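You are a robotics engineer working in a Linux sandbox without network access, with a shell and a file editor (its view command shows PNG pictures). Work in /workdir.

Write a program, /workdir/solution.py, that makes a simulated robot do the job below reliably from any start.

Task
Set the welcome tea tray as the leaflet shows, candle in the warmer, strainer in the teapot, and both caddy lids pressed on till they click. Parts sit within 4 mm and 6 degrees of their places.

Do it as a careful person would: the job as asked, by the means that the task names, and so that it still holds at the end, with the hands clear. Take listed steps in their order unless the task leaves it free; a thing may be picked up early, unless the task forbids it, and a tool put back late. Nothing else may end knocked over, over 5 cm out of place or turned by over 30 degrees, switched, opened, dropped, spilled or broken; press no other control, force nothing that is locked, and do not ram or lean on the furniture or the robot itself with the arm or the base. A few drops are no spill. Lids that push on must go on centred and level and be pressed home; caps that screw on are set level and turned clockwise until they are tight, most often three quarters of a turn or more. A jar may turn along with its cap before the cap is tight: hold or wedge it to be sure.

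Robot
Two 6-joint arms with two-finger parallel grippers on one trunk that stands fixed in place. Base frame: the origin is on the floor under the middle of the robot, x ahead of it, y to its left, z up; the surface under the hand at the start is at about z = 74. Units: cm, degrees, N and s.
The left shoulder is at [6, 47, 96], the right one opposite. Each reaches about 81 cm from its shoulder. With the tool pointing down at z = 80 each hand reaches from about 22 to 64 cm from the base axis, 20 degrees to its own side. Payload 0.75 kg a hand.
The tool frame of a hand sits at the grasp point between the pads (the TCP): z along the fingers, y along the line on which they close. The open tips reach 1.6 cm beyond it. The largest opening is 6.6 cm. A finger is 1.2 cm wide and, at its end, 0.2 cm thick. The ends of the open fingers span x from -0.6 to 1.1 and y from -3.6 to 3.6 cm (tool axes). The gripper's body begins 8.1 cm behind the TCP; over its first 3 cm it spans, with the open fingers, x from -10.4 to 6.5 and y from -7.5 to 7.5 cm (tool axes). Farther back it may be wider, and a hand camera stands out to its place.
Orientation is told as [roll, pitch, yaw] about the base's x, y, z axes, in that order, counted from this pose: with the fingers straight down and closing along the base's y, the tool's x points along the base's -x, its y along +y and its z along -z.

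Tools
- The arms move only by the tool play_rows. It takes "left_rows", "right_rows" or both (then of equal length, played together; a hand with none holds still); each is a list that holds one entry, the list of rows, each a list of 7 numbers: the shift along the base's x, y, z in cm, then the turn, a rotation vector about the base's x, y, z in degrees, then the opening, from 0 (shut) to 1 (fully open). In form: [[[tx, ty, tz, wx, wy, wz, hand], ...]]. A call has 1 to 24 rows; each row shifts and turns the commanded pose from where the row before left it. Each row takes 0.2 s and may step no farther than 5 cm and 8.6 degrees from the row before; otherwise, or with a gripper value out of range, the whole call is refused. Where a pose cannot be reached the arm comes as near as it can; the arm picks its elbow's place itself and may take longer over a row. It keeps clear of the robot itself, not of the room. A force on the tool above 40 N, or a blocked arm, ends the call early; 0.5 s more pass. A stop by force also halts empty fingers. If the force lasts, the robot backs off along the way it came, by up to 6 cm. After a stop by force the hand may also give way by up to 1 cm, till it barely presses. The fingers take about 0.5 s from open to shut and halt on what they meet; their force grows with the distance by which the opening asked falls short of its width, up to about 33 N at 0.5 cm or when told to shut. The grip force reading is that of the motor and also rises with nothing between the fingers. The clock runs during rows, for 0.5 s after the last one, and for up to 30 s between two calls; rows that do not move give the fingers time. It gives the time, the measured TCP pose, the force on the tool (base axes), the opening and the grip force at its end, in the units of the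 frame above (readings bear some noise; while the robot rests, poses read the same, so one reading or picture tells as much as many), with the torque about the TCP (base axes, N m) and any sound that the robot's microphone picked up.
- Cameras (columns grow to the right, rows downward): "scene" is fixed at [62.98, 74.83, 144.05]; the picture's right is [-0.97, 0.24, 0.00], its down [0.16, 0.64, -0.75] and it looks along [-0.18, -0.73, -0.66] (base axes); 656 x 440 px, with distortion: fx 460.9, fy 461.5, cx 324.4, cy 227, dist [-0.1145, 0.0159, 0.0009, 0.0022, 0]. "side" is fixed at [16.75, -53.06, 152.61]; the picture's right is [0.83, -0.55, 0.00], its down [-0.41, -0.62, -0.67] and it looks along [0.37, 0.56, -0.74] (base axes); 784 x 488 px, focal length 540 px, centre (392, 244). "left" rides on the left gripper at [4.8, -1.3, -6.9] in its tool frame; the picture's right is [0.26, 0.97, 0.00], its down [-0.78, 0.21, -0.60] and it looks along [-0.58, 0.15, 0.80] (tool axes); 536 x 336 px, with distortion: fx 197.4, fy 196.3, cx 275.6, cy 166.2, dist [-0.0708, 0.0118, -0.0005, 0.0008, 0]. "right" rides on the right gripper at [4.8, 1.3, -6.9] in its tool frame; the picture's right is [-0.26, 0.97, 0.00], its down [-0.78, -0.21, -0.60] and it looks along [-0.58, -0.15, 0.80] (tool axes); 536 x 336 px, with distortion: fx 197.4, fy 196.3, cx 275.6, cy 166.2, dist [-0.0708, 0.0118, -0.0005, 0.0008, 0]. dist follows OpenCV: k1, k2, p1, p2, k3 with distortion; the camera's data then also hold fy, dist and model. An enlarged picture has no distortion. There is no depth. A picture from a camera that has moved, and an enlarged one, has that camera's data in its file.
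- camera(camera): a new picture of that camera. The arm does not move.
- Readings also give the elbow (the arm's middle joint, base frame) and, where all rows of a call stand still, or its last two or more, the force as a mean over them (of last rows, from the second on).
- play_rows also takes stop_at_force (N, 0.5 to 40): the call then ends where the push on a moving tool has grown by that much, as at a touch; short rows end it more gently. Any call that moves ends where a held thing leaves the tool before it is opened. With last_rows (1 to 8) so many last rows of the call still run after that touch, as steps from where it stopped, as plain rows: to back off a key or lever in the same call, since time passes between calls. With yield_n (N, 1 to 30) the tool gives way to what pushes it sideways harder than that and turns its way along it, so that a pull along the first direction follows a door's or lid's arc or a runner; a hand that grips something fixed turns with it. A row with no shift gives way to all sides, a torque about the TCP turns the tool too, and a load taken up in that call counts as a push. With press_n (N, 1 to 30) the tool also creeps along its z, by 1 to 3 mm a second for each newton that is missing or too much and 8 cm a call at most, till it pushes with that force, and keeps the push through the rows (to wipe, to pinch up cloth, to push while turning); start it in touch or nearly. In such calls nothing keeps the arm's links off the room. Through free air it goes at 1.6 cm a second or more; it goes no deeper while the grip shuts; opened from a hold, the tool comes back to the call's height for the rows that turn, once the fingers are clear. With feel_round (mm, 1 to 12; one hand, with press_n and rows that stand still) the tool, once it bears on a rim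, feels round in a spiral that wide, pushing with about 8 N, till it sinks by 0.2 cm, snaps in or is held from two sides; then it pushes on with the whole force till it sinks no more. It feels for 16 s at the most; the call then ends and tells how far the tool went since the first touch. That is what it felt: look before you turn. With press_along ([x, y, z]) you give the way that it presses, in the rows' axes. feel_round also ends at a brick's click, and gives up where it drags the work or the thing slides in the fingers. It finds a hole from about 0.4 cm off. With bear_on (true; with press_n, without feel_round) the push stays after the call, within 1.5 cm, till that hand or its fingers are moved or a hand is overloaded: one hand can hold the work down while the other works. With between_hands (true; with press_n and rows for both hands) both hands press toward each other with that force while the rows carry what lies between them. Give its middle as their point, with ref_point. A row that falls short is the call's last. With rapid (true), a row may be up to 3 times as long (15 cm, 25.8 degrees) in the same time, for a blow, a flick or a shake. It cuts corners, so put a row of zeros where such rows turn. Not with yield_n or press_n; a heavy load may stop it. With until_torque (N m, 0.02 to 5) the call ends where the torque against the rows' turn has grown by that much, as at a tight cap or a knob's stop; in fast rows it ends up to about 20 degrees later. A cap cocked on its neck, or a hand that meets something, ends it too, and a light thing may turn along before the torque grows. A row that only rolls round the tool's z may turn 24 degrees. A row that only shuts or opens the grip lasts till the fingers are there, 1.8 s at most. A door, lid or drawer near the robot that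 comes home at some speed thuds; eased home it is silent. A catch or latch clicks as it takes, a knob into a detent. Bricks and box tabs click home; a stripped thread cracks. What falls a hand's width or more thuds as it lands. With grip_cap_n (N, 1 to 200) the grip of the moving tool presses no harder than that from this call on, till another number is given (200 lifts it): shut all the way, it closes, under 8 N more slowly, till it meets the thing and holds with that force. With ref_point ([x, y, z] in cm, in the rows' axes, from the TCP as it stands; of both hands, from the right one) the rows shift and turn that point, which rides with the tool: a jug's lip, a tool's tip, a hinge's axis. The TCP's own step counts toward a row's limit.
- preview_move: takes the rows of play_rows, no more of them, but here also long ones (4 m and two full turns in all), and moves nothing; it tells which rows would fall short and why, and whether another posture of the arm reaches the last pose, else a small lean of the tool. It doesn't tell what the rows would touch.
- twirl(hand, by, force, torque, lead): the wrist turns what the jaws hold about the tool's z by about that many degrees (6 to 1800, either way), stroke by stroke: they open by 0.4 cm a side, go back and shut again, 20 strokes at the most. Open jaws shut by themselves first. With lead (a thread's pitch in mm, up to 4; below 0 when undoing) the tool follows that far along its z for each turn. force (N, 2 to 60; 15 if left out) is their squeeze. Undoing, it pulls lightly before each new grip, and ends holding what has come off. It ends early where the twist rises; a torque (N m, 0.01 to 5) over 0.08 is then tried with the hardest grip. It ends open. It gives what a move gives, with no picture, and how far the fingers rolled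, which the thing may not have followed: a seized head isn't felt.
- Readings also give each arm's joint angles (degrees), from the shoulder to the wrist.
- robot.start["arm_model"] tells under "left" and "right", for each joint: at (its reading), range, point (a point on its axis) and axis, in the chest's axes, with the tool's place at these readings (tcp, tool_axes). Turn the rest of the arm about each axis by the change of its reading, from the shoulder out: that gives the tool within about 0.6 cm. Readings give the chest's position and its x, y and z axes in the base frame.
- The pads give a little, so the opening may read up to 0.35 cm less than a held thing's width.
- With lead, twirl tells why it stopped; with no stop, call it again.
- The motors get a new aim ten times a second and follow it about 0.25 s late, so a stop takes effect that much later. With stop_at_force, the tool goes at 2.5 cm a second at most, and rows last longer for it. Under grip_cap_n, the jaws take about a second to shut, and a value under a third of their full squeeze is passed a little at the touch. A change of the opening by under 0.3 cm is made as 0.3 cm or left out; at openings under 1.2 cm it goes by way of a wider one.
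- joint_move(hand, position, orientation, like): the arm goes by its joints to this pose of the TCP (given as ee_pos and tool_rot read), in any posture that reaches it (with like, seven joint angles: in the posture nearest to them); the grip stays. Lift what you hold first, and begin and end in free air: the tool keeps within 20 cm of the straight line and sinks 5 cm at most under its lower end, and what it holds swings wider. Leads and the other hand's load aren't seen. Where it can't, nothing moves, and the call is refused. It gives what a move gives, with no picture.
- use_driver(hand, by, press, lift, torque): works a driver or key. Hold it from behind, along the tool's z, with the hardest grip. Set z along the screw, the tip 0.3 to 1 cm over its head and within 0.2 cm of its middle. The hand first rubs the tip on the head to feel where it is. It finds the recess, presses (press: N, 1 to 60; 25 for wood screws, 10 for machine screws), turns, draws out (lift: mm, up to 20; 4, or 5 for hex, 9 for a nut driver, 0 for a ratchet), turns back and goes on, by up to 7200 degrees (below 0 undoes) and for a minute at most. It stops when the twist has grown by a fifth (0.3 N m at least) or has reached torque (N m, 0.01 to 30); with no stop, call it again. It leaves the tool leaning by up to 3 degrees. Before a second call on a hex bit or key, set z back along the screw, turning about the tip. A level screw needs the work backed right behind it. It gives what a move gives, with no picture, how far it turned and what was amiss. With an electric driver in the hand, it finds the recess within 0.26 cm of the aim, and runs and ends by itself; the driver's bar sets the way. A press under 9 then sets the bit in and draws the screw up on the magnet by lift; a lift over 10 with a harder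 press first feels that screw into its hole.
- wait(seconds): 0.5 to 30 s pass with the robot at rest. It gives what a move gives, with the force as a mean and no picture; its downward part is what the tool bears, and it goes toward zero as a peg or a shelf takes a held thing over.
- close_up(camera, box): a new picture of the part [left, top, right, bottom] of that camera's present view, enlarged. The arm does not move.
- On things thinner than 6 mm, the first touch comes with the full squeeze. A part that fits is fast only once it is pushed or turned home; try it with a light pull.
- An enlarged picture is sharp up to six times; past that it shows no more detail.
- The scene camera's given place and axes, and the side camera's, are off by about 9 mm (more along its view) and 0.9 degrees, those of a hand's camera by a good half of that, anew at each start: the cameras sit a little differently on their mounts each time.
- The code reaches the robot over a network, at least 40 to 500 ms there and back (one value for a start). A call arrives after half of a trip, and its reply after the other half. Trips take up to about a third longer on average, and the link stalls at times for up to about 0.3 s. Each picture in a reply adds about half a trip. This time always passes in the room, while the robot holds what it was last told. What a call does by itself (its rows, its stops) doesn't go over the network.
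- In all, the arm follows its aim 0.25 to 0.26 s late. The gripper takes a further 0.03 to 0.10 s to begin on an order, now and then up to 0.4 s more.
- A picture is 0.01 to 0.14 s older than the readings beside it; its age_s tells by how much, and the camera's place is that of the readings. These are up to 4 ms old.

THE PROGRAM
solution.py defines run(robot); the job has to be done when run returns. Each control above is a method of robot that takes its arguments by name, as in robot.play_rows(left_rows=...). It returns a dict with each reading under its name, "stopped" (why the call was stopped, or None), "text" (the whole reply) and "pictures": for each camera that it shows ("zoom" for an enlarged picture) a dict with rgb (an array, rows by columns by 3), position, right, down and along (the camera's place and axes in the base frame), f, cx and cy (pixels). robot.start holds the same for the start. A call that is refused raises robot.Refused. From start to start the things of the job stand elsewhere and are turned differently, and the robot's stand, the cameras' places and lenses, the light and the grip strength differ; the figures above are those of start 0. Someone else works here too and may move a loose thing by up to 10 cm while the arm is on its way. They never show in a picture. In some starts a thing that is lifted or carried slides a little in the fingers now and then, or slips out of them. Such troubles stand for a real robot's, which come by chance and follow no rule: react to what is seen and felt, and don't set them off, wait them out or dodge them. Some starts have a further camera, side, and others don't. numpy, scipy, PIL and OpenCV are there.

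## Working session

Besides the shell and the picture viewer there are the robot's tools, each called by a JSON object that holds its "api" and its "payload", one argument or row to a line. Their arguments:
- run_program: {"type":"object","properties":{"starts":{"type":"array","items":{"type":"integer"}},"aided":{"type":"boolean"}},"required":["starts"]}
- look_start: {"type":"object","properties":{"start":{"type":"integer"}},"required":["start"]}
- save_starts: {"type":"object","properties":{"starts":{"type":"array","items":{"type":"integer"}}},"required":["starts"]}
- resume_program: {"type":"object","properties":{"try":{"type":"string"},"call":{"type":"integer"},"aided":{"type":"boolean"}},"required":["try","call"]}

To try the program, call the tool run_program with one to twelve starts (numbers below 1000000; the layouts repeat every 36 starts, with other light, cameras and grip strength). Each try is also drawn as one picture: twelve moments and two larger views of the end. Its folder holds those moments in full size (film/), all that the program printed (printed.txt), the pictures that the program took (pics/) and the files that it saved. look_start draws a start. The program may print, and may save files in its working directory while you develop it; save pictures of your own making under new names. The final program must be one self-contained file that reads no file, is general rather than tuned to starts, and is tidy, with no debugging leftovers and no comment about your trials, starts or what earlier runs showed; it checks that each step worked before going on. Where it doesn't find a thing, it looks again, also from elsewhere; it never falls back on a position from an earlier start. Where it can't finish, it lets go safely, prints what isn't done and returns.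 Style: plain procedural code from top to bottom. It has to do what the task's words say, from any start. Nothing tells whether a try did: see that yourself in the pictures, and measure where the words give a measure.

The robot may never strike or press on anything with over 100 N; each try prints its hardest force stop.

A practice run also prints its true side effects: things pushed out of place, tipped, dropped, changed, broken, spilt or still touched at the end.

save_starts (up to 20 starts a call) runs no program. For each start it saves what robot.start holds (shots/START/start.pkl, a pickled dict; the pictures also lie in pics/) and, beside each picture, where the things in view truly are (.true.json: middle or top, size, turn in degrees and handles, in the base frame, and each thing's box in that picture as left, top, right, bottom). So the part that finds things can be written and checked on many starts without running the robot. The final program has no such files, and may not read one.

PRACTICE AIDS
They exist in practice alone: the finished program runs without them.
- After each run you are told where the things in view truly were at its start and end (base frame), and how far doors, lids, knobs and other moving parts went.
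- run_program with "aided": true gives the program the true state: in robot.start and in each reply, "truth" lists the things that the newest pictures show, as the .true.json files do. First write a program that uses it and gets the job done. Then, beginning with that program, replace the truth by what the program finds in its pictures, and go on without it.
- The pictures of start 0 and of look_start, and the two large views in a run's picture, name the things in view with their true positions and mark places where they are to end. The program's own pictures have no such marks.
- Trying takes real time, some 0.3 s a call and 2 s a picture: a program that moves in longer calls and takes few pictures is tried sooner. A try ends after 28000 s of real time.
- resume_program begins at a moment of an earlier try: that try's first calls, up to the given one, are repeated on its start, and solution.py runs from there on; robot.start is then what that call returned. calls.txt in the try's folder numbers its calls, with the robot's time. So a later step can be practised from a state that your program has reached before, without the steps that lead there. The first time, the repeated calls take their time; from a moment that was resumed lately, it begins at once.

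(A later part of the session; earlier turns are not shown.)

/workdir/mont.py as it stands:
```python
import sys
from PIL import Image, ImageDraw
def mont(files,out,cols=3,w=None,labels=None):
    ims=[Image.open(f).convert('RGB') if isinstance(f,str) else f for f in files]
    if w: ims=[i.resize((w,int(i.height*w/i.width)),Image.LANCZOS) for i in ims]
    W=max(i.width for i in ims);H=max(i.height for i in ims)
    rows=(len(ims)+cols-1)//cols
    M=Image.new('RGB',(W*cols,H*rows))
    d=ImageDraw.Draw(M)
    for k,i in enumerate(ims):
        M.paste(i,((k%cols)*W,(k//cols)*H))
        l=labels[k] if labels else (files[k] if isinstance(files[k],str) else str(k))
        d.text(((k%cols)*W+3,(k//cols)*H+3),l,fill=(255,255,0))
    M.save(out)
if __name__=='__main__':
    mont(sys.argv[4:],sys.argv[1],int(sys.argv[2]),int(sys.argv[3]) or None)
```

View /tmp/m.png

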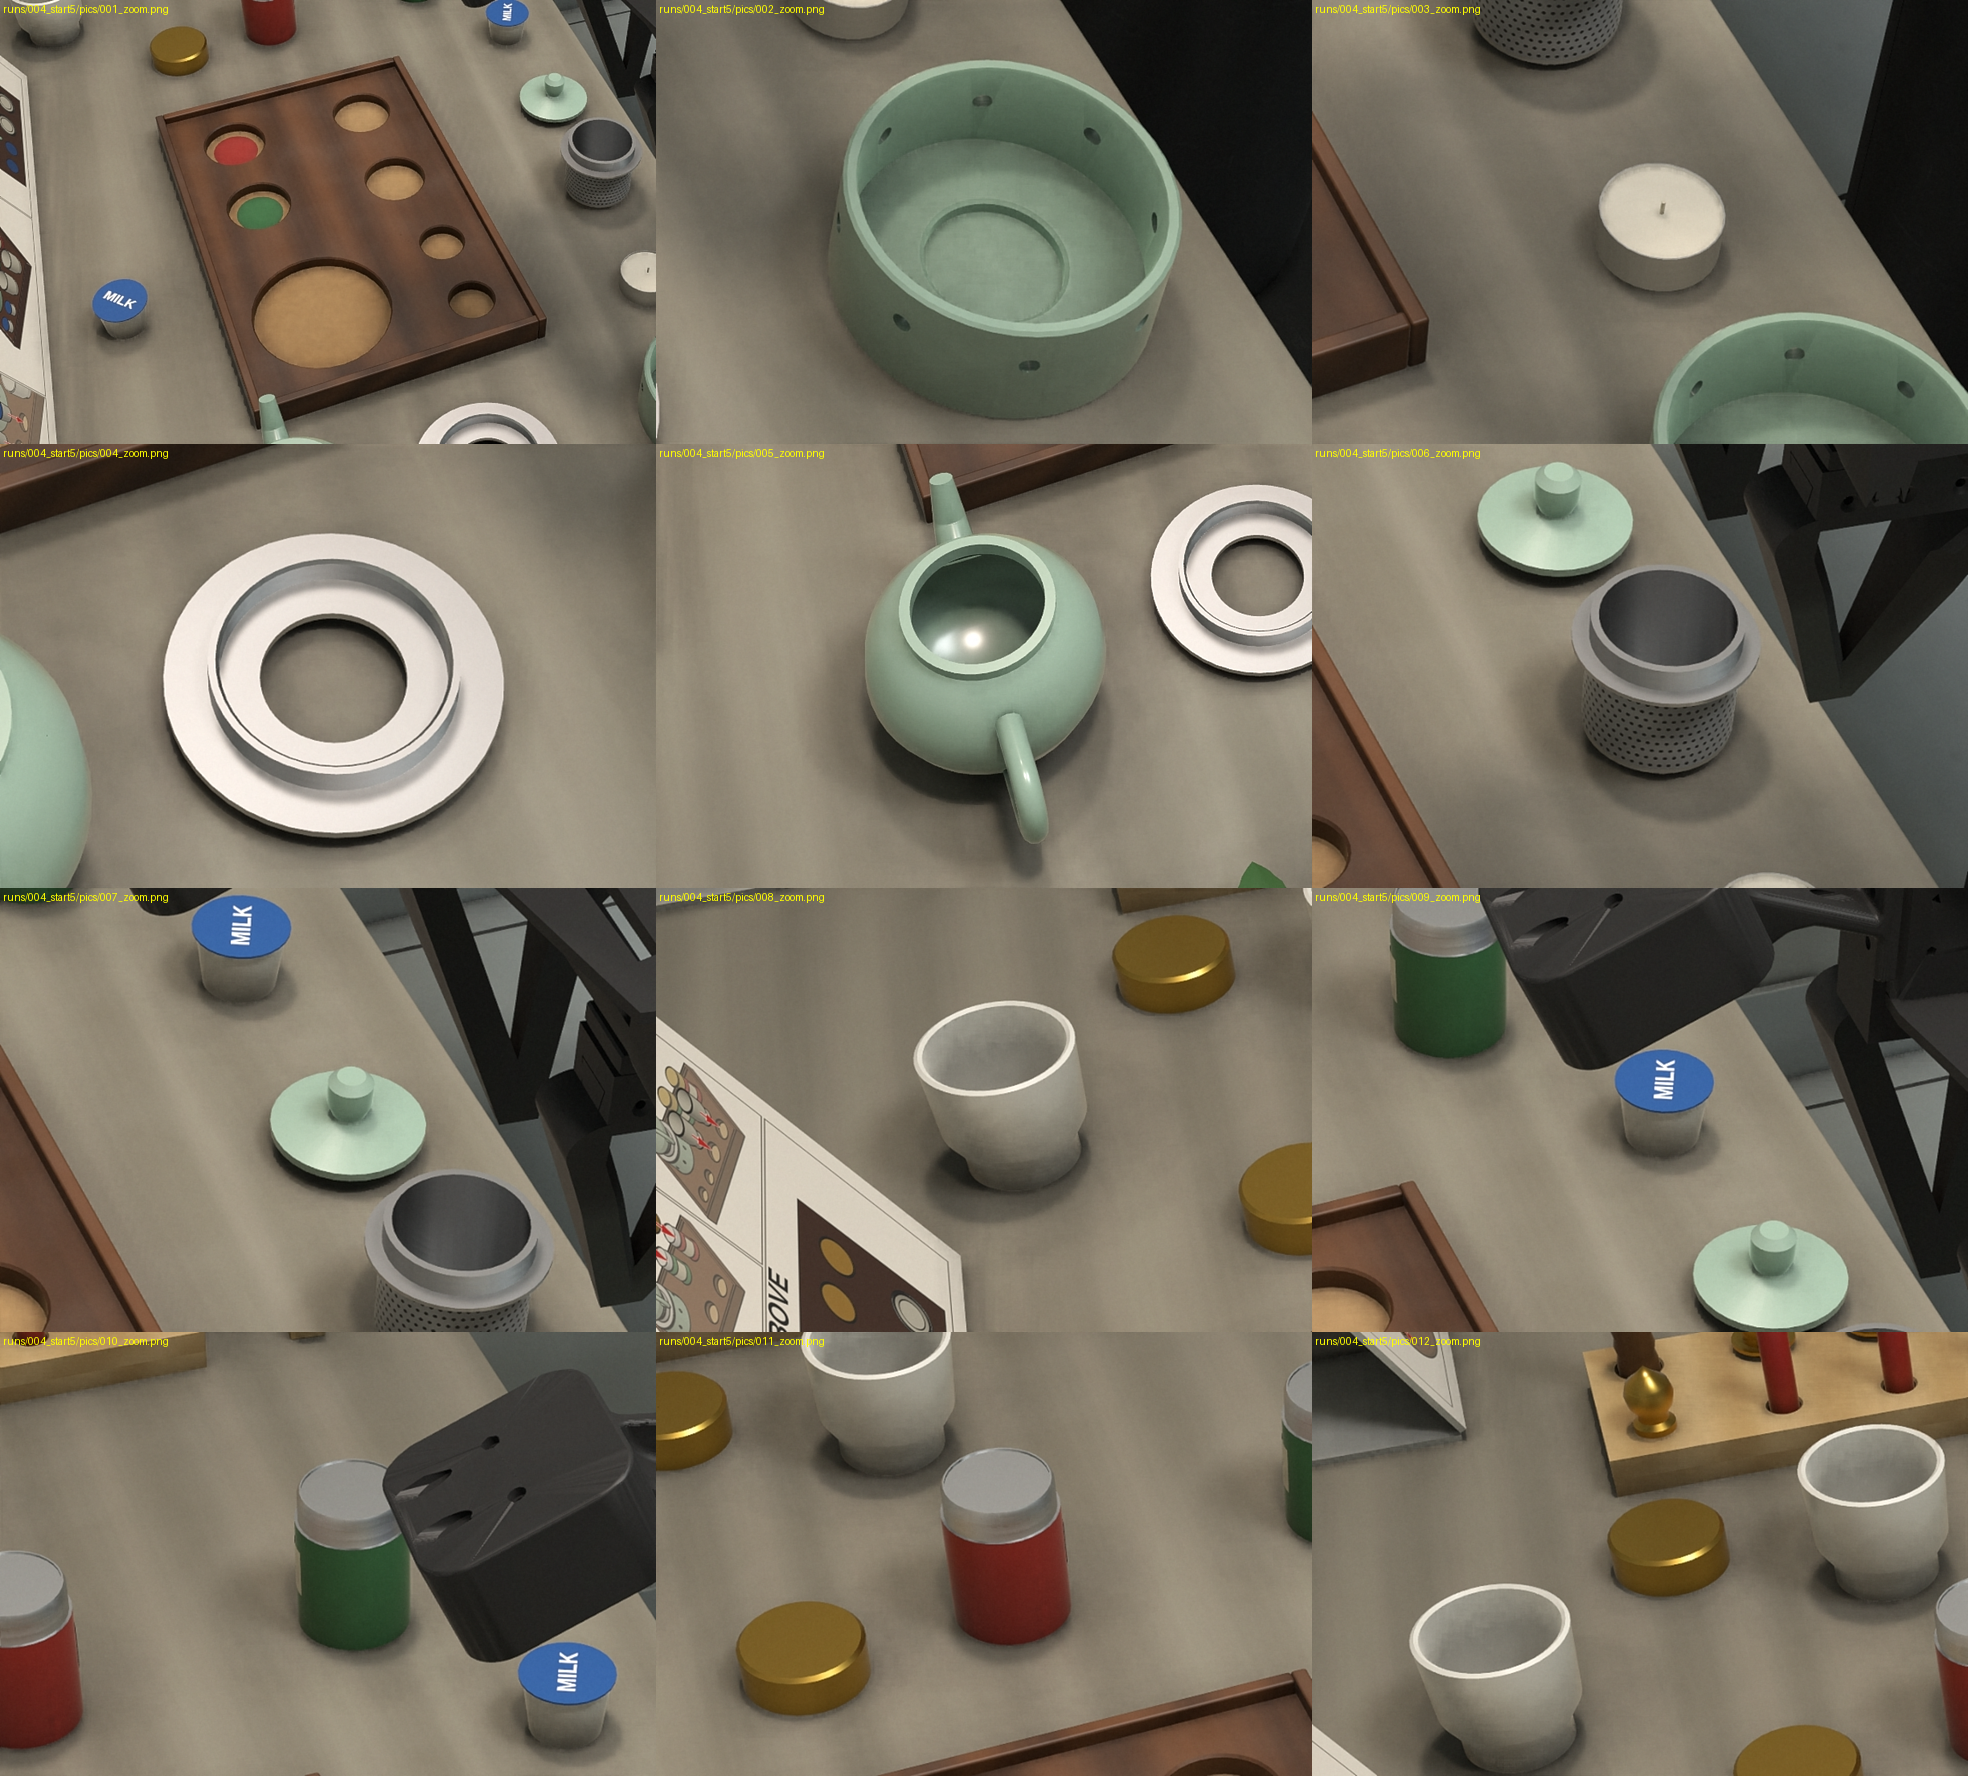

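```bash
cd /workdir; cat > /tmp/r.py <<'EOF'
import cv2,numpy as np
im=cv2.imread('runs/003_start0/pics/004_zoom.png')
cv2.imwrite('/tmp/a.png',cv2.resize(im[130:488,260:740],None,fx=3,fy=3,interpolation=cv2.INTER_CUBIC))
EOF
python3 /tmp/r.py;python3 mont.py /tmp/m.png 3 600 runs/004_start5/pics/02[1-4]_zoom.png runs/004_start5/pics/01[3,7]_zoom.png
```

```text
(no output)
```

View /tmp/a.png

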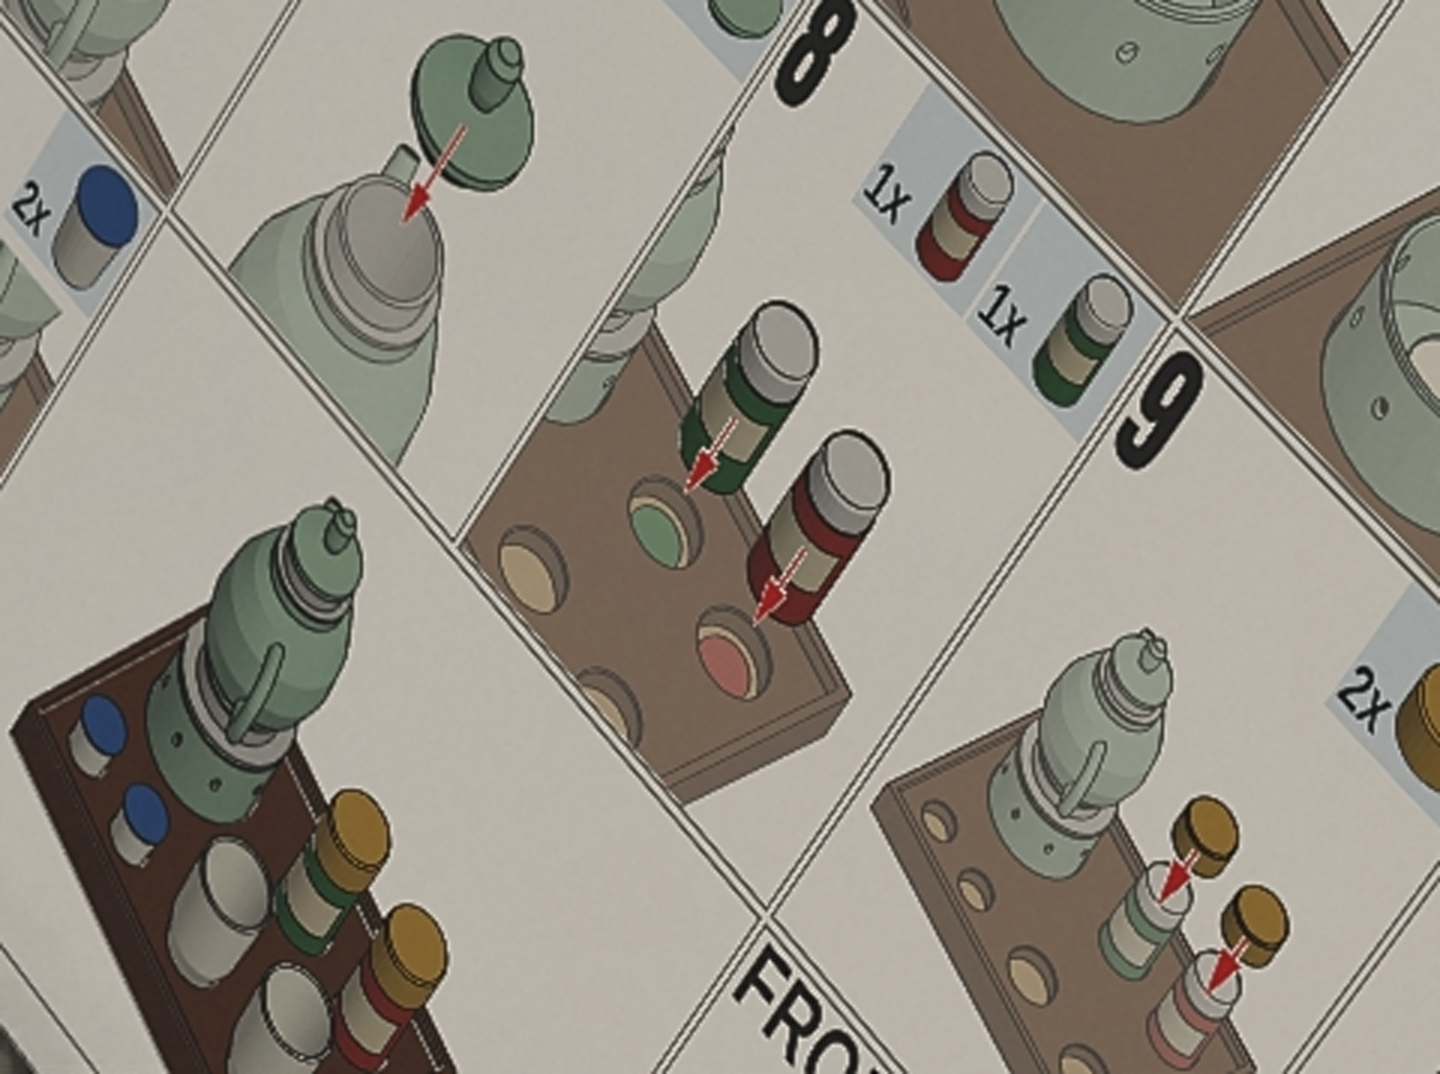

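View /workdir/runs/004_start5/film.png

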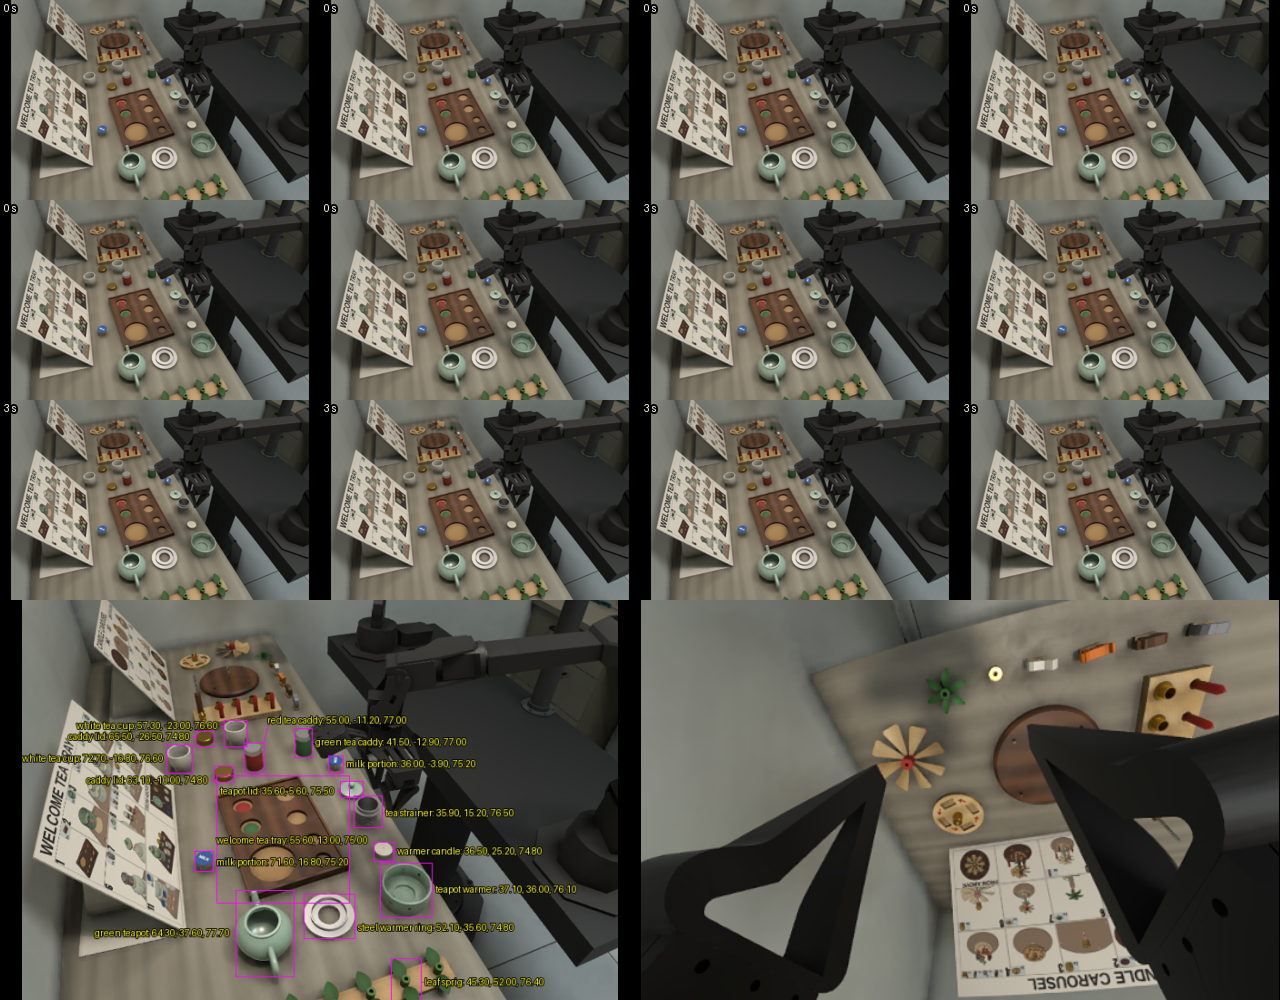

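```bash
cd /workdir; cat > solution.py <<'EOF'
import numpy as np, json, time
def run(robot):
    def go(rows, tag, **k):
        t=time.time()
        r=robot.play_rows(left_rows=[rows], **k)
        print(tag, r["t"], r["left_ee_pos"], r["left_tool_rot"], r["left_joint angles"], r["left_contact_force"], r["left_width"], r["left_grip_force"], list(r["pictures"]), r["stopped"], round(time.time()-t,2))
        return r
    print(robot.start["left_ee_pos"], robot.start["left_tool_rot"])
    r=go([[0,0,0,0,0,0,1]],"zero")
    print(r["text"]); print({k:v for k,v in r.items() if k not in("text","pictures")})
    go([[0,0,0,0,0,0,1]],"zero")
    go([[3,1,-2,0,0,0,1]]*4,"12,4,-8")
    go([[0,0,0,0,0,0,1]]*3,"zero")
    go([[0,0,0,0,0,0,1]]*3,"zero")
    for i in range(6): go([[0.1,0,0,0,0,0,1]],"x+.1")
    for i in range(8): go([[-0.1,0,0,0,0,0,1]],"x-.1")
    for i in range(6): go([[0,0.1,0,0,0,0,1]],"y+.1")
    for i in range(8): go([[0,-0.1,0,0,0,0,1]],"y-.1")
    for i in range(8): go([[0,0,0.15,0,0,0,1]],"z+.15")
    for i in range(8): go([[0,0,-0.15,0,0,0,1]],"z-.15")
    r=robot.preview_move(left_rows=[[[30,0,0,0,0,0,1]]]); print(r)
    r=robot.wait(seconds=2); print(r["text"])
    r=robot.camera(camera="left"); print({k:v for k,v in r.items() if k not in("pictures",)})
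    go([[0,0,0,0,0,0,0]],"shut")
    go([[0,0,0,0,0,0,0.5]],"half")
    r=robot.joint_move(hand="left",position=[50,20,90],orientation=[0,-20,-30]); print(r["text"])
    go([[0,0,0,0,0,0,0.5]],"zero")
EOF
```

```text
(no output)
```

{"api": "run_program", "payload": {
  "starts": [0]
}}

```text
start 0: the program ran to its end; ended at 61 s after 56 calls; force stops 0; side effects: none; picture: runs/005_start0/film.png
truly, at the start (base frame, cm): welcome tea tray middle [55.1, 6.9, 75.0], turned -85.0 degrees; teapot warmer middle [37.6, 32.6, 76.1], turned 144.0 degrees; warmer candle middle [34.7, 22.6, 74.8], turned -84.0 degrees; steel warmer ring middle [52.0, 32.1, 74.8], turned -78.0 degrees; green teapot middle [64.3, 32.5, 77.7], turned 90.0 degrees; tea strainer middle [36.6, 8.8, 76.5], turned 107.0 degrees; teapot lid middle [49.5, -15.2, 75.5], turned 125.0 degrees; white tea cup middle [74.3, -20.4, 76.6], turned -106.0 degrees; white tea cup middle [70.8, -31.0, 76.6], turned 100.0 degrees; milk portion middle [52.4, -29.4, 75.2], turned -109.0 degrees; milk portion middle [50.0, -23.0, 75.2], turned 27.0 degrees; green tea caddy middle [42.1, -23.4, 77.0], turned -92.0 degrees; red tea caddy middle [38.0, -16.4, 77.0], turned 148.0 degrees; caddy lid middle [43.1, -30.6, 74.8], turned -140.0 degrees; caddy lid middle [59.6, -16.1, 74.8], turned -30.0 degrees; thin red candle middle [44.3, -39.0, 77.9], turned 90.0 degrees
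truly, at the end (base frame, cm): welcome tea tray middle [55.1, 6.9, 75.0], turned -85.0 degrees; teapot warmer middle [37.6, 32.6, 76.1], turned 144.0 degrees; warmer candle middle [34.7, 22.6, 74.8], turned -84.0 degrees; steel warmer ring middle [52.0, 32.1, 74.8], turned -78.0 degrees; green teapot middle [64.3, 32.5, 77.7], turned 90.0 degrees; tea strainer middle [36.6, 8.8, 76.5], turned 107.0 degrees; teapot lid middle [49.5, -15.2, 75.5], turned 125.0 degrees; white tea cup middle [74.3, -20.4, 76.6], turned -106.0 degrees; white tea cup middle [70.8, -31.0, 76.6], turned 100.0 degrees; milk portion middle [52.4, -29.4, 75.2], turned -109.0 degrees; milk portion middle [50.0, -23.0, 75.2], turned 27.0 degrees; green tea caddy middle [42.1, -23.4, 77.0], turned -92.0 degrees; red tea caddy middle [38.0, -16.4, 77.0], turned 148.0 degrees; caddy lid middle [43.1, -30.6, 74.8], turned -140.0 degrees; caddy lid middle [59.6, -16.1, 74.8], turned -30.0 degrees; leaf sprig middle [51.3, 47.0, 76.4], turned -84.0 degrees
, 0.0, 64.8, 0.1, 79.5, 31.0] [0.0, -1.4, 0.9] 6.6 0.1 [] None 1.43
z-.15 50.4 [50.23, 20.17, 90.05] [0.6, 1.1, -0.2] [31.2, 37.1, 0.0, 65.1, 0.1, 79.1, 31.0] [5.9, -2.4, 1.7] 6.6 0.2 [] None 1.21
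z-.15 51.5 [50.16, 20.22, 89.85] [0.6, 1.2, -0.2] [31.2, 37.1, 0.0, 65.5, 0.1, 78.8, 31.0] [4.0, -2.2, 0.8] 6.6 0.1 [] None 1.31
{'stopped': None, 'text': 'left hand would fall short: row 1 (row 1: the arm is stretched; short by 22.2 cm and 0.0 degrees; no clear posture reaches the last pose from here)', 'left hand would fall short': 'row 1 (row 1: the arm is stretched; short by 22.2 cm and 0.0 degrees; no clear posture reaches the last pose from here)', 'pictures': {}}
t: 54.8
left_ee_pos: [50.14, 20.21, 89.84]
left_tool_rot: [0.6, 1.2, -0.2]
left_contact_force: [0.7, 0.1, 0.4]
left_mean force: [1.31, -0.44, 0.44]
left_torque: [-0.01, -0.04, -0.07]
left_width: 6.6
left_grip_force: 0.0
left_joint angles: [31.2, 37.1, 0.0, 65.5, 0.1, 78.8, 31.0]
left_elbow: [25.49, 35.2, 116.31]
right_ee_pos: [36.77, -19.7, 97.64]
right_tool_rot: [-0.8, 0.8, 0.2]
right_contact_force: [0.0, -0.9, -0.4]
right_mean force: [0.03, -0.08, 0.01]
right_torque: [-0.01, 0.01, 0.03]
right_width: 6.6
right_grip_force: 0.1
right_joint angles: [41.6, 12.4, 0.0, 90.0, 0.0, 78.8, 41.4]
right_elbow: [15.19, -38.89, 124.01]
chest position: [0.01, 0.01, 96.01]
chest axes: [[1.0, 0.0, 0.0], [0.0, 1.0, 0.0], [0.0, 0.0, 1.0]]
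{'stopped': None, 'text': 'taken', 'taken': ''}
shut 56.7 [50.13, 20.18, 89.71] [0.6, 1.1, -0.2] [31.2, 37.1, 0.0, 65.7, 0.1, 78.5, 31.0] [7.3, -3.8, 1.2] 0.0 25.7 [] None 2.54
half 57.9 [50.12, 20.18, 89.69] [0.6, 1.2, -0.2] [31.2, 37.1, 0.0, 65.8, 0.1, 78.5, 31.0] [7.2, -3.5, 0.4] 3.3 0.2 [] None 1.41
t: 59.6
left_ee_pos: [49.8, 20.38, 88.22]
left_tool_rot: [-0.1, -17.8, -29.2]
left_contact_force: [9.1, -5.4, -2.4]
left_torque: [-0.02, 0.06, 0.08]
left_width: 3.3
left_grip_force: 0.0
left_joint angles: [31.5, 25.4, 0.0, 90.8, -0.9, 46.0, 2.8]
left_elbow: [21.59, 37.39, 120.48]
right_ee_pos: [36.77, -19.7, 97.64]
right_tool_rot: [-0.8, 0.8, 0.2]
right_contact_force: [0.2, -1.4, 0.9]
right_torque: [-0.01, 0.04, 0.01]
right_width: 6.6
right_grip_force: 0.0
right_joint angles: [41.6, 12.4, 0.0, 90.0, 0.0, 78.8, 41.4]
right_elbow: [15.19, -38.89, 124.01]
chest position: [0.01, 0.01, 96.01]
chest axes: [[1.0, 0.0, 0.0], [0.0, 1.0, 0.0], [0.0, 0.0, 1.0]]
zero 60.6 [49.79, 20.38, 88.25] [-0.1, -17.9, -29.3] [31.5, 25.3, 0.0, 91.0, -0.9, 45.8, 2.7] [8.3, -4.8, -1.6] 3.3 0.0 [] None 1.47
```

```bash
cd /workdir; cat runs/005*/printed.txt
```

```text
[38.41, 16.27, 98.02] [0.8, 1.0, -0.2]
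zero 0.9 [38.36, 16.33, 98.02] [0.9, 1.1, -0.2] [43.4, 19.1, 0.0, 79.4, 0.1, 83.0, 43.1] [-4.0, 3.6, -0.8] 6.6 0.0 [] None 1.53
t: 0.9
left_ee_pos: [38.36, 16.33, 98.02]
left_tool_rot: [0.9, 1.1, -0.2]
left_contact_force: [-4.0, 3.6, -0.8]
left_mean force: [-3.07, 2.89, -1.42]
left_torque: [-0.06, -0.05, 0.04]
left_width: 6.6
left_grip_force: 0.0
left_joint angles: [43.4, 19.1, 0.0, 79.4, 0.1, 83.0, 43.1]
left_elbow: [17.2, 36.4, 122.42]
right_ee_pos: [36.71, -19.71, 97.66]
right_tool_rot: [-0.8, 1.0, 0.2]
right_contact_force: [-1.2, -1.5, -0.9]
right_mean force: [-1.26, -1.57, -0.39]
right_torque: [0.04, -0.11, 0.03]
right_width: 6.6
right_grip_force: 0.1
right_joint angles: [41.6, 12.3, 0.0, 90.0, 0.1, 78.9, 41.3]
right_elbow: [15.1, -38.9, 124.0]
left joints allow a turn about the tool's z of: [210.0, -130.0]
chest position: [0.01, 0.01, 96.01]
chest axes: [[1.0, 0.0, 0.0], [0.0, 1.0, 0.0], [0.0, 0.0, 1.0]]
{'stopped': None, 't': 0.9, 'left_ee_pos': [38.36, 16.33, 98.02], 'left_tool_rot': [0.9, 1.1, -0.2], 'left_contact_force': [-4.0, 3.6, -0.8], 'left_mean force': [-3.07, 2.89, -1.42], 'left_torque': [-0.06, -0.05, 0.04], 'left_width': 6.6, 'left_grip_force': 0.0, 'left_joint angles': [43.4, 19.1, 0.0, 79.4, 0.1, 83.0, 43.1], 'left_elbow': [17.2, 36.4, 122.42], 'right_ee_pos': [36.71, -19.71, 97.66], 'right_tool_rot': [-0.8, 1.0, 0.2], 'right_contact_force': [-1.2, -1.5, -0.9], 'right_mean force': [-1.26, -1.57, -0.39], 'right_torque': [0.04, -0.11, 0.03], 'right_width': 6.6, 'right_grip_force': 0.1, 'right_joint angles': [41.6, 12.3, 0.0, 90.0, 0.1, 78.9, 41.3], 'right_elbow': [15.1, -38.9, 124.0], "left joints allow a turn about the tool's z of": [210.0, -130.0], 'chest position': [0.01, 0.01, 96.01], 'chest axes': [[1.0, 0.0, 0.0], [0.0, 1.0, 0.0], [0.0, 0.0, 1.0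]]}
zero 1.9 [38.36, 16.32, 98.02] [0.9, 1.1, -0.2] [43.4, 19.1, 0.0, 79.4, 0.1, 83.0, 43.1] [-3.9, 3.0, -1.0] 6.6 0.1 [] None 1.33
12,4,-8 3.5 [49.89, 20.39, 89.85] [0.9, 1.5, 0.2] [31.2, 36.6, 0.0, 66.3, 0.1, 78.8, 31.3] [-9.2, 5.2, -0.7] 6.6 0.1 [] None 2.58
zero 5.0 [50.0, 20.33, 89.83] [0.8, 1.4, 0.1] [31.2, 36.8, 0.0, 66.0, 0.1, 78.8, 31.2] [-7.6, 3.9, -0.1] 6.6 0.1 [] None 2.37
zero 6.4 [50.02, 20.33, 89.83] [0.8, 1.3, 0.1] [31.2, 36.8, 0.0, 65.9, 0.1, 78.8, 31.2] [-7.9, 4.5, -1.4] 6.6 0.1 [] None 2.28
x+.1 7.5 [50.09, 20.29, 89.89] [0.8, 1.3, 0.0] [31.2, 37.0, 0.0, 65.5, 0.1, 79.0, 31.2] [-10.1, 7.3, -1.4] 6.6 0.1 [] None 2.38
x+.1 8.5 [50.18, 20.21, 89.92] [0.8, 1.3, -0.1] [31.2, 37.2, 0.0, 65.1, 0.1, 79.2, 31.0] [-9.7, 5.9, -0.3] 6.6 0.1 [] None 1.69
x+.1 9.5 [50.26, 20.18, 89.92] [0.8, 1.3, -0.1] [31.2, 37.4, 0.0, 64.7, 0.1, 79.4, 31.0] [-10.9, 5.3, 0.2] 6.6 0.1 [] None 1.7
x+.1 10.5 [50.3, 20.18, 89.91] [0.7, 1.3, -0.2] [31.2, 37.5, 0.0, 64.5, 0.1, 79.5, 30.9] [-7.9, 3.6, -0.1] 6.6 0.1 [] None 1.32
x+.1 11.5 [50.38, 20.25, 89.91] [0.7, 1.2, -0.1] [31.0, 37.5, 0.0, 64.5, 0.1, 79.4, 30.8] [-10.0, 5.9, 0.0] 6.6 0.1 [] None 1.43
x+.1 12.5 [50.57, 20.16, 90.05] [0.7, 1.2, -0.1] [31.0, 37.8, 0.0, 63.8, 0.1, 79.8, 30.8] [-10.0, 6.0, -0.8] 6.6 0.1 [] None 1.93
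x-.1 13.5 [50.58, 20.16, 90.05] [0.7, 1.2, -0.1] [31.0, 37.8, 0.0, 63.7, 0.1, 79.8, 30.8] [-10.5, 5.2, -1.3] 6.6 0.1 [] None 1.86
x-.1 14.6 [50.64, 20.13, 90.03] [0.5, 1.0, -0.1] [31.0, 37.9, 0.0, 63.7, 0.1, 79.6, 30.8] [1.0, -1.1, 1.1] 6.6 0.1 [] None 1.86
x-.1 15.6 [50.63, 20.14, 90.02] [0.6, 1.0, -0.1] [31.0, 37.9, 0.0, 63.7, 0.1, 79.6, 30.8] [-2.4, 1.2, 1.0] 6.6 0.0 [] None 1.21
x-.1 16.5 [50.62, 20.16, 89.93] [0.6, 1.1, -0.1] [31.0, 37.9, 0.0, 63.8, 0.1, 79.5, 30.8] [5.2, -2.8, 1.5] 6.6 0.0 [] None 1.08
x-.1 17.5 [50.61, 20.18, 89.84] [0.6, 1.1, -0.1] [31.0, 37.9, 0.0, 64.0, 0.1, 79.4, 30.8] [5.1, -4.7, 0.3] 6.6 0.0 [] None 1.7
x-.1 18.6 [50.33, 20.33, 89.38] [0.9, 1.6, -0.1] [31.0, 37.9, 0.0, 64.9, 0.1, 79.1, 30.8] [8.6, -5.0, -0.2] 6.6 0.0 [] None 1.16
x-.1 19.6 [50.33, 20.34, 89.35] [0.9, 1.6, -0.1] [31.0, 37.9, 0.0, 65.0, 0.1, 79.0, 30.8] [9.2, -4.9, 0.2] 6.6 0.1 [] None 1.2
x-.1 20.6 [50.22, 20.39, 89.15] [1.0, 1.8, -0.1] [31.0, 37.9, 0.0, 65.3, 0.1, 78.8, 30.8] [10.0, -6.1, -1.0] 6.6 0.1 [] None 1.25
y+.1 21.7 [50.12, 20.47, 89.02] [1.1, 1.9, -0.1] [31.0, 37.9, 0.0, 65.7, 0.1, 78.7, 30.8] [11.0, -6.7, -1.0] 6.6 0.0 [] None 1.29
y+.1 22.7 [50.07, 20.5, 89.07] [1.1, 1.9, -0.1] [31.0, 37.7, 0.0, 65.9, 0.1, 78.6, 30.8] [11.4, -6.9, -0.9] 6.6 0.0 [] None 1.84
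y+.1 23.7 [49.99, 20.55, 89.01] [1.1, 2.0, -0.1] [31.0, 37.5, 0.0, 66.3, 0.1, 78.5, 30.8] [11.2, -6.4, 0.5] 6.6 0.1 [] None 1.2
y+.1 24.7 [49.89, 20.6, 88.99] [1.1, 2.0, -0.1] [31.0, 37.3, 0.0, 66.8, 0.1, 78.2, 30.8] [10.4, -7.3, -1.3] 6.6 0.0 [] None 1.21
y+.1 25.7 [49.89, 20.61, 89.0] [1.1, 2.0, -0.1] [31.0, 37.3, 0.0, 66.8, 0.1, 78.2, 30.8] [6.0, -3.7, -1.4] 6.6 0.1 [] None 1.26
y+.1 26.7 [49.95, 20.68, 88.98] [1.1, 1.9, -0.1] [30.9, 37.3, 0.0, 66.8, 0.1, 78.2, 30.7] [6.7, -6.5, -1.6] 6.6 0.0 [] None 1.25
y-.1 27.7 [49.94, 20.69, 88.97] [1.1, 1.9, -0.1] [30.9, 37.2, 0.0, 66.9, 0.1, 78.1, 30.7] [9.4, -6.6, -1.5] 6.6 0.0 [] None 1.89
y-.1 28.7 [49.88, 20.71, 89.01] [1.2, 2.1, -0.1] [30.9, 37.2, 0.0, 66.9, 0.1, 78.3, 30.7] [1.4, -1.0, -3.2] 6.6 0.0 [] None 1.53
y-.1 29.9 [49.88, 20.71, 89.04] [1.2, 2.1, -0.1] [30.9, 37.2, 0.0, 66.9, 0.1, 78.3, 30.7] [-1.2, 0.5, -3.0] 6.6 0.0 [] None 1.45
y-.1 30.9 [49.88, 20.71, 89.1] [1.2, 2.1, -0.1] [30.9, 37.2, 0.0, 66.8, 0.1, 78.4, 30.7] [-2.5, 1.9, -2.7] 6.6 0.0 [] None 1.51
y-.1 32.0 [49.93, 20.7, 89.16] [1.1, 2.0, -0.1] [30.9, 37.2, 0.0, 66.7, 0.1, 78.4, 30.7] [-4.4, 2.5, -2.2] 6.6 0.1 [] None 1.43
y-.1 33.0 [49.96, 20.66, 89.28] [1.1, 1.9, -0.1] [30.9, 37.1, 0.0, 66.5, 0.1, 78.6, 30.7] [-3.9, 3.9, -3.0] 6.6 0.0 [] None 1.73
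y-.1 34.0 [50.03, 20.6, 89.48] [1.0, 1.8, -0.1] [30.9, 37.1, 0.0, 66.2, 0.1, 78.8, 30.7] [-5.6, 3.7, -1.4] 6.6 0.0 [] None 1.14
y-.1 35.0 [50.07, 20.5, 89.58] [0.9, 1.6, -0.1] [31.0, 37.1, 0.0, 66.0, 0.1, 78.8, 30.8] [-6.3, 4.6, -1.6] 6.6 0.1 [] None 1.74
z+.15 36.0 [50.09, 20.35, 89.78] [0.8, 1.5, -0.1] [31.1, 37.1, 0.0, 65.6, 0.1, 79.1, 30.9] [-3.8, 3.1, -0.7] 6.6 0.0 [] None 1.16
z+.15 37.0 [50.04, 20.37, 89.81] [0.9, 1.7, -0.1] [31.1, 37.1, 0.0, 65.5, 0.1, 79.3, 30.9] [-6.0, 4.6, -2.0] 6.6 0.1 [] None 1.2
z+.15 38.0 [50.01, 20.37, 89.84] [1.0, 1.7, -0.1] [31.1, 37.1, 0.0, 65.5, 0.1, 79.4, 30.9] [-3.5, 4.1, -2.6] 6.6 0.2 [] None 1.97
z+.15 39.1 [49.98, 20.39, 89.94] [1.0, 1.8, -0.1] [31.1, 37.1, 0.0, 65.3, 0.1, 79.7, 30.9] [-5.5, 3.5, -2.5] 6.6 0.2 [] None 1.27
z+.15 40.1 [50.04, 20.36, 90.1] [1.0, 1.8, -0.1] [31.1, 37.1, 0.0, 65.0, 0.1, 80.0, 30.9] [-4.9, 4.5, -1.3] 6.6 0.1 [] None 1.25
z+.15 41.1 [50.04, 20.35, 90.18] [1.0, 1.8, -0.1] [31.2, 37.1, 0.0, 64.9, 0.1, 80.1, 30.9] [1.8, 0.2, -2.1] 6.6 0.1 [] None 1.31
z+.15 42.2 [49.95, 20.39, 90.18] [1.1, 1.9, -0.1] [31.2, 37.1, 0.0, 64.9, 0.1, 80.3, 30.9] [-1.6, 1.6, -1.8] 6.6 0.0 [] None 1.19
z+.15 43.2 [49.98, 20.34, 90.33] [1.1, 2.0, -0.1] [31.2, 37.0, 0.0, 64.6, 0.1, 80.6, 31.0] [-3.8, 3.3, -3.8] 6.6 0.0 [] None 1.72
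z-.15 44.2 [50.11, 20.28, 90.53] [0.9, 1.7, -0.1] [31.2, 37.0, 0.0, 64.3, 0.1, 80.7, 31.0] [-5.4, 3.8, -2.9] 6.6 0.0 [] None 1.21
z-.15 45.2 [50.16, 20.24, 90.55] [0.9, 1.6, -0.2] [31.2, 37.0, 0.0, 64.2, 0.1, 80.6, 31.0] [0.8, -0.5, -1.0] 6.6 0.1 [] None 1.22
z-.15 46.3 [50.23, 20.2, 90.5] [0.7, 1.3, -0.2] [31.2, 37.0, 0.0, 64.3, 0.1, 80.2, 31.0] [6.6, -4.0, 1.7] 6.6 0.0 [] None 1.29
z-.15 47.3 [50.19, 20.2, 90.31] [0.7, 1.3, -0.2] [31.2, 37.1, 0.0, 64.6, 0.1, 79.8, 31.0] [6.4, -3.6, 1.2] 6.6 0.1 [] None 1.25
z-.15 48.3 [50.17, 20.23, 90.2] [0.7, 1.3, -0.2] [31.2, 37.0, 0.0, 64.8, 0.1, 79.6, 31.0] [0.2, -0.3, 0.1] 6.6 0.1 [] None 1.85
z-.15 49.4 [50.19, 20.21, 90.2] [0.7, 1.2, -0.2] [31.2, 37.1, 0.0, 64.8, 0.1, 79.5, 31.0] [0.0, -1.4, 0.9] 6.6 0.1 [] None 1.43
z-.15 50.4 [50.23, 20.17, 90.05] [0.6, 1.1, -0.2] [31.2, 37.1, 0.0, 65.1, 0.1, 79.1, 31.0] [5.9, -2.4, 1.7] 6.6 0.2 [] None 1.21
z-.15 51.5 [50.16, 20.22, 89.85] [0.6, 1.2, -0.2] [31.2, 37.1, 0.0, 65.5, 0.1, 78.8, 31.0] [4.0, -2.2, 0.8] 6.6 0.1 [] None 1.31
{'stopped': None, 'text': 'left hand would fall short: row 1 (row 1: the arm is stretched; short by 22.2 cm and 0.0 degrees; no clear posture reaches the last pose from here)', 'left hand would fall short': 'row 1 (row 1: the arm is stretched; short by 22.2 cm and 0.0 degrees; no clear posture reaches the last pose from here)', 'pictures': {}}
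t: 54.8
left_ee_pos: [50.14, 20.21, 89.84]
left_tool_rot: [0.6, 1.2, -0.2]
left_contact_force: [0.7, 0.1, 0.4]
left_mean force: [1.31, -0.44, 0.44]
left_torque: [-0.01, -0.04, -0.07]
left_width: 6.6
left_grip_force: 0.0
left_joint angles: [31.2, 37.1, 0.0, 65.5, 0.1, 78.8, 31.0]
left_elbow: [25.49, 35.2, 116.31]
right_ee_pos: [36.77, -19.7, 97.64]
right_tool_rot: [-0.8, 0.8, 0.2]
right_contact_force: [0.0, -0.9, -0.4]
right_mean force: [0.03, -0.08, 0.01]
right_torque: [-0.01, 0.01, 0.03]
right_width: 6.6
right_grip_force: 0.1
right_joint angles: [41.6, 12.4, 0.0, 90.0, 0.0, 78.8, 41.4]
right_elbow: [15.19, -38.89, 124.01]
chest position: [0.01, 0.01, 96.01]
chest axes: [[1.0, 0.0, 0.0], [0.0, 1.0, 0.0], [0.0, 0.0, 1.0]]
{'stopped': None, 'text': 'taken', 'taken': ''}
shut 56.7 [50.13, 20.18, 89.71] [0.6, 1.1, -0.2] [31.2, 37.1, 0.0, 65.7, 0.1, 78.5, 31.0] [7.3, -3.8, 1.2] 0.0 25.7 [] None 2.54
half 57.9 [50.12, 20.18, 89.69] [0.6, 1.2, -0.2] [31.2, 37.1, 0.0, 65.8, 0.1, 78.5, 31.0] [7.2, -3.5, 0.4] 3.3 0.2 [] None 1.41
t: 59.6
left_ee_pos: [49.8, 20.38, 88.22]
left_tool_rot: [-0.1, -17.8, -29.2]
left_contact_force: [9.1, -5.4, -2.4]
left_torque: [-0.02, 0.06, 0.08]
left_width: 3.3
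left_grip_force: 0.0
left_joint angles: [31.5, 25.4, 0.0, 90.8, -0.9, 46.0, 2.8]
left_elbow: [21.59, 37.39, 120.48]
right_ee_pos: [36.77, -19.7, 97.64]
right_tool_rot: [-0.8, 0.8, 0.2]
right_contact_force: [0.2, -1.4, 0.9]
right_torque: [-0.01, 0.04, 0.01]
right_width: 6.6
right_grip_force: 0.0
right_joint angles: [41.6, 12.4, 0.0, 90.0, 0.0, 78.8, 41.4]
right_elbow: [15.19, -38.89, 124.01]
chest position: [0.01, 0.01, 96.01]
chest axes: [[1.0, 0.0, 0.0], [0.0, 1.0, 0.0], [0.0, 0.0, 1.0]]
zero 60.6 [49.79, 20.38, 88.25] [-0.1, -17.9, -29.3] [31.5, 25.3, 0.0, 91.0, -0.9, 45.8, 2.7] [8.3, -4.8, -1.6] 3.3 0.0 [] None 1.47
```

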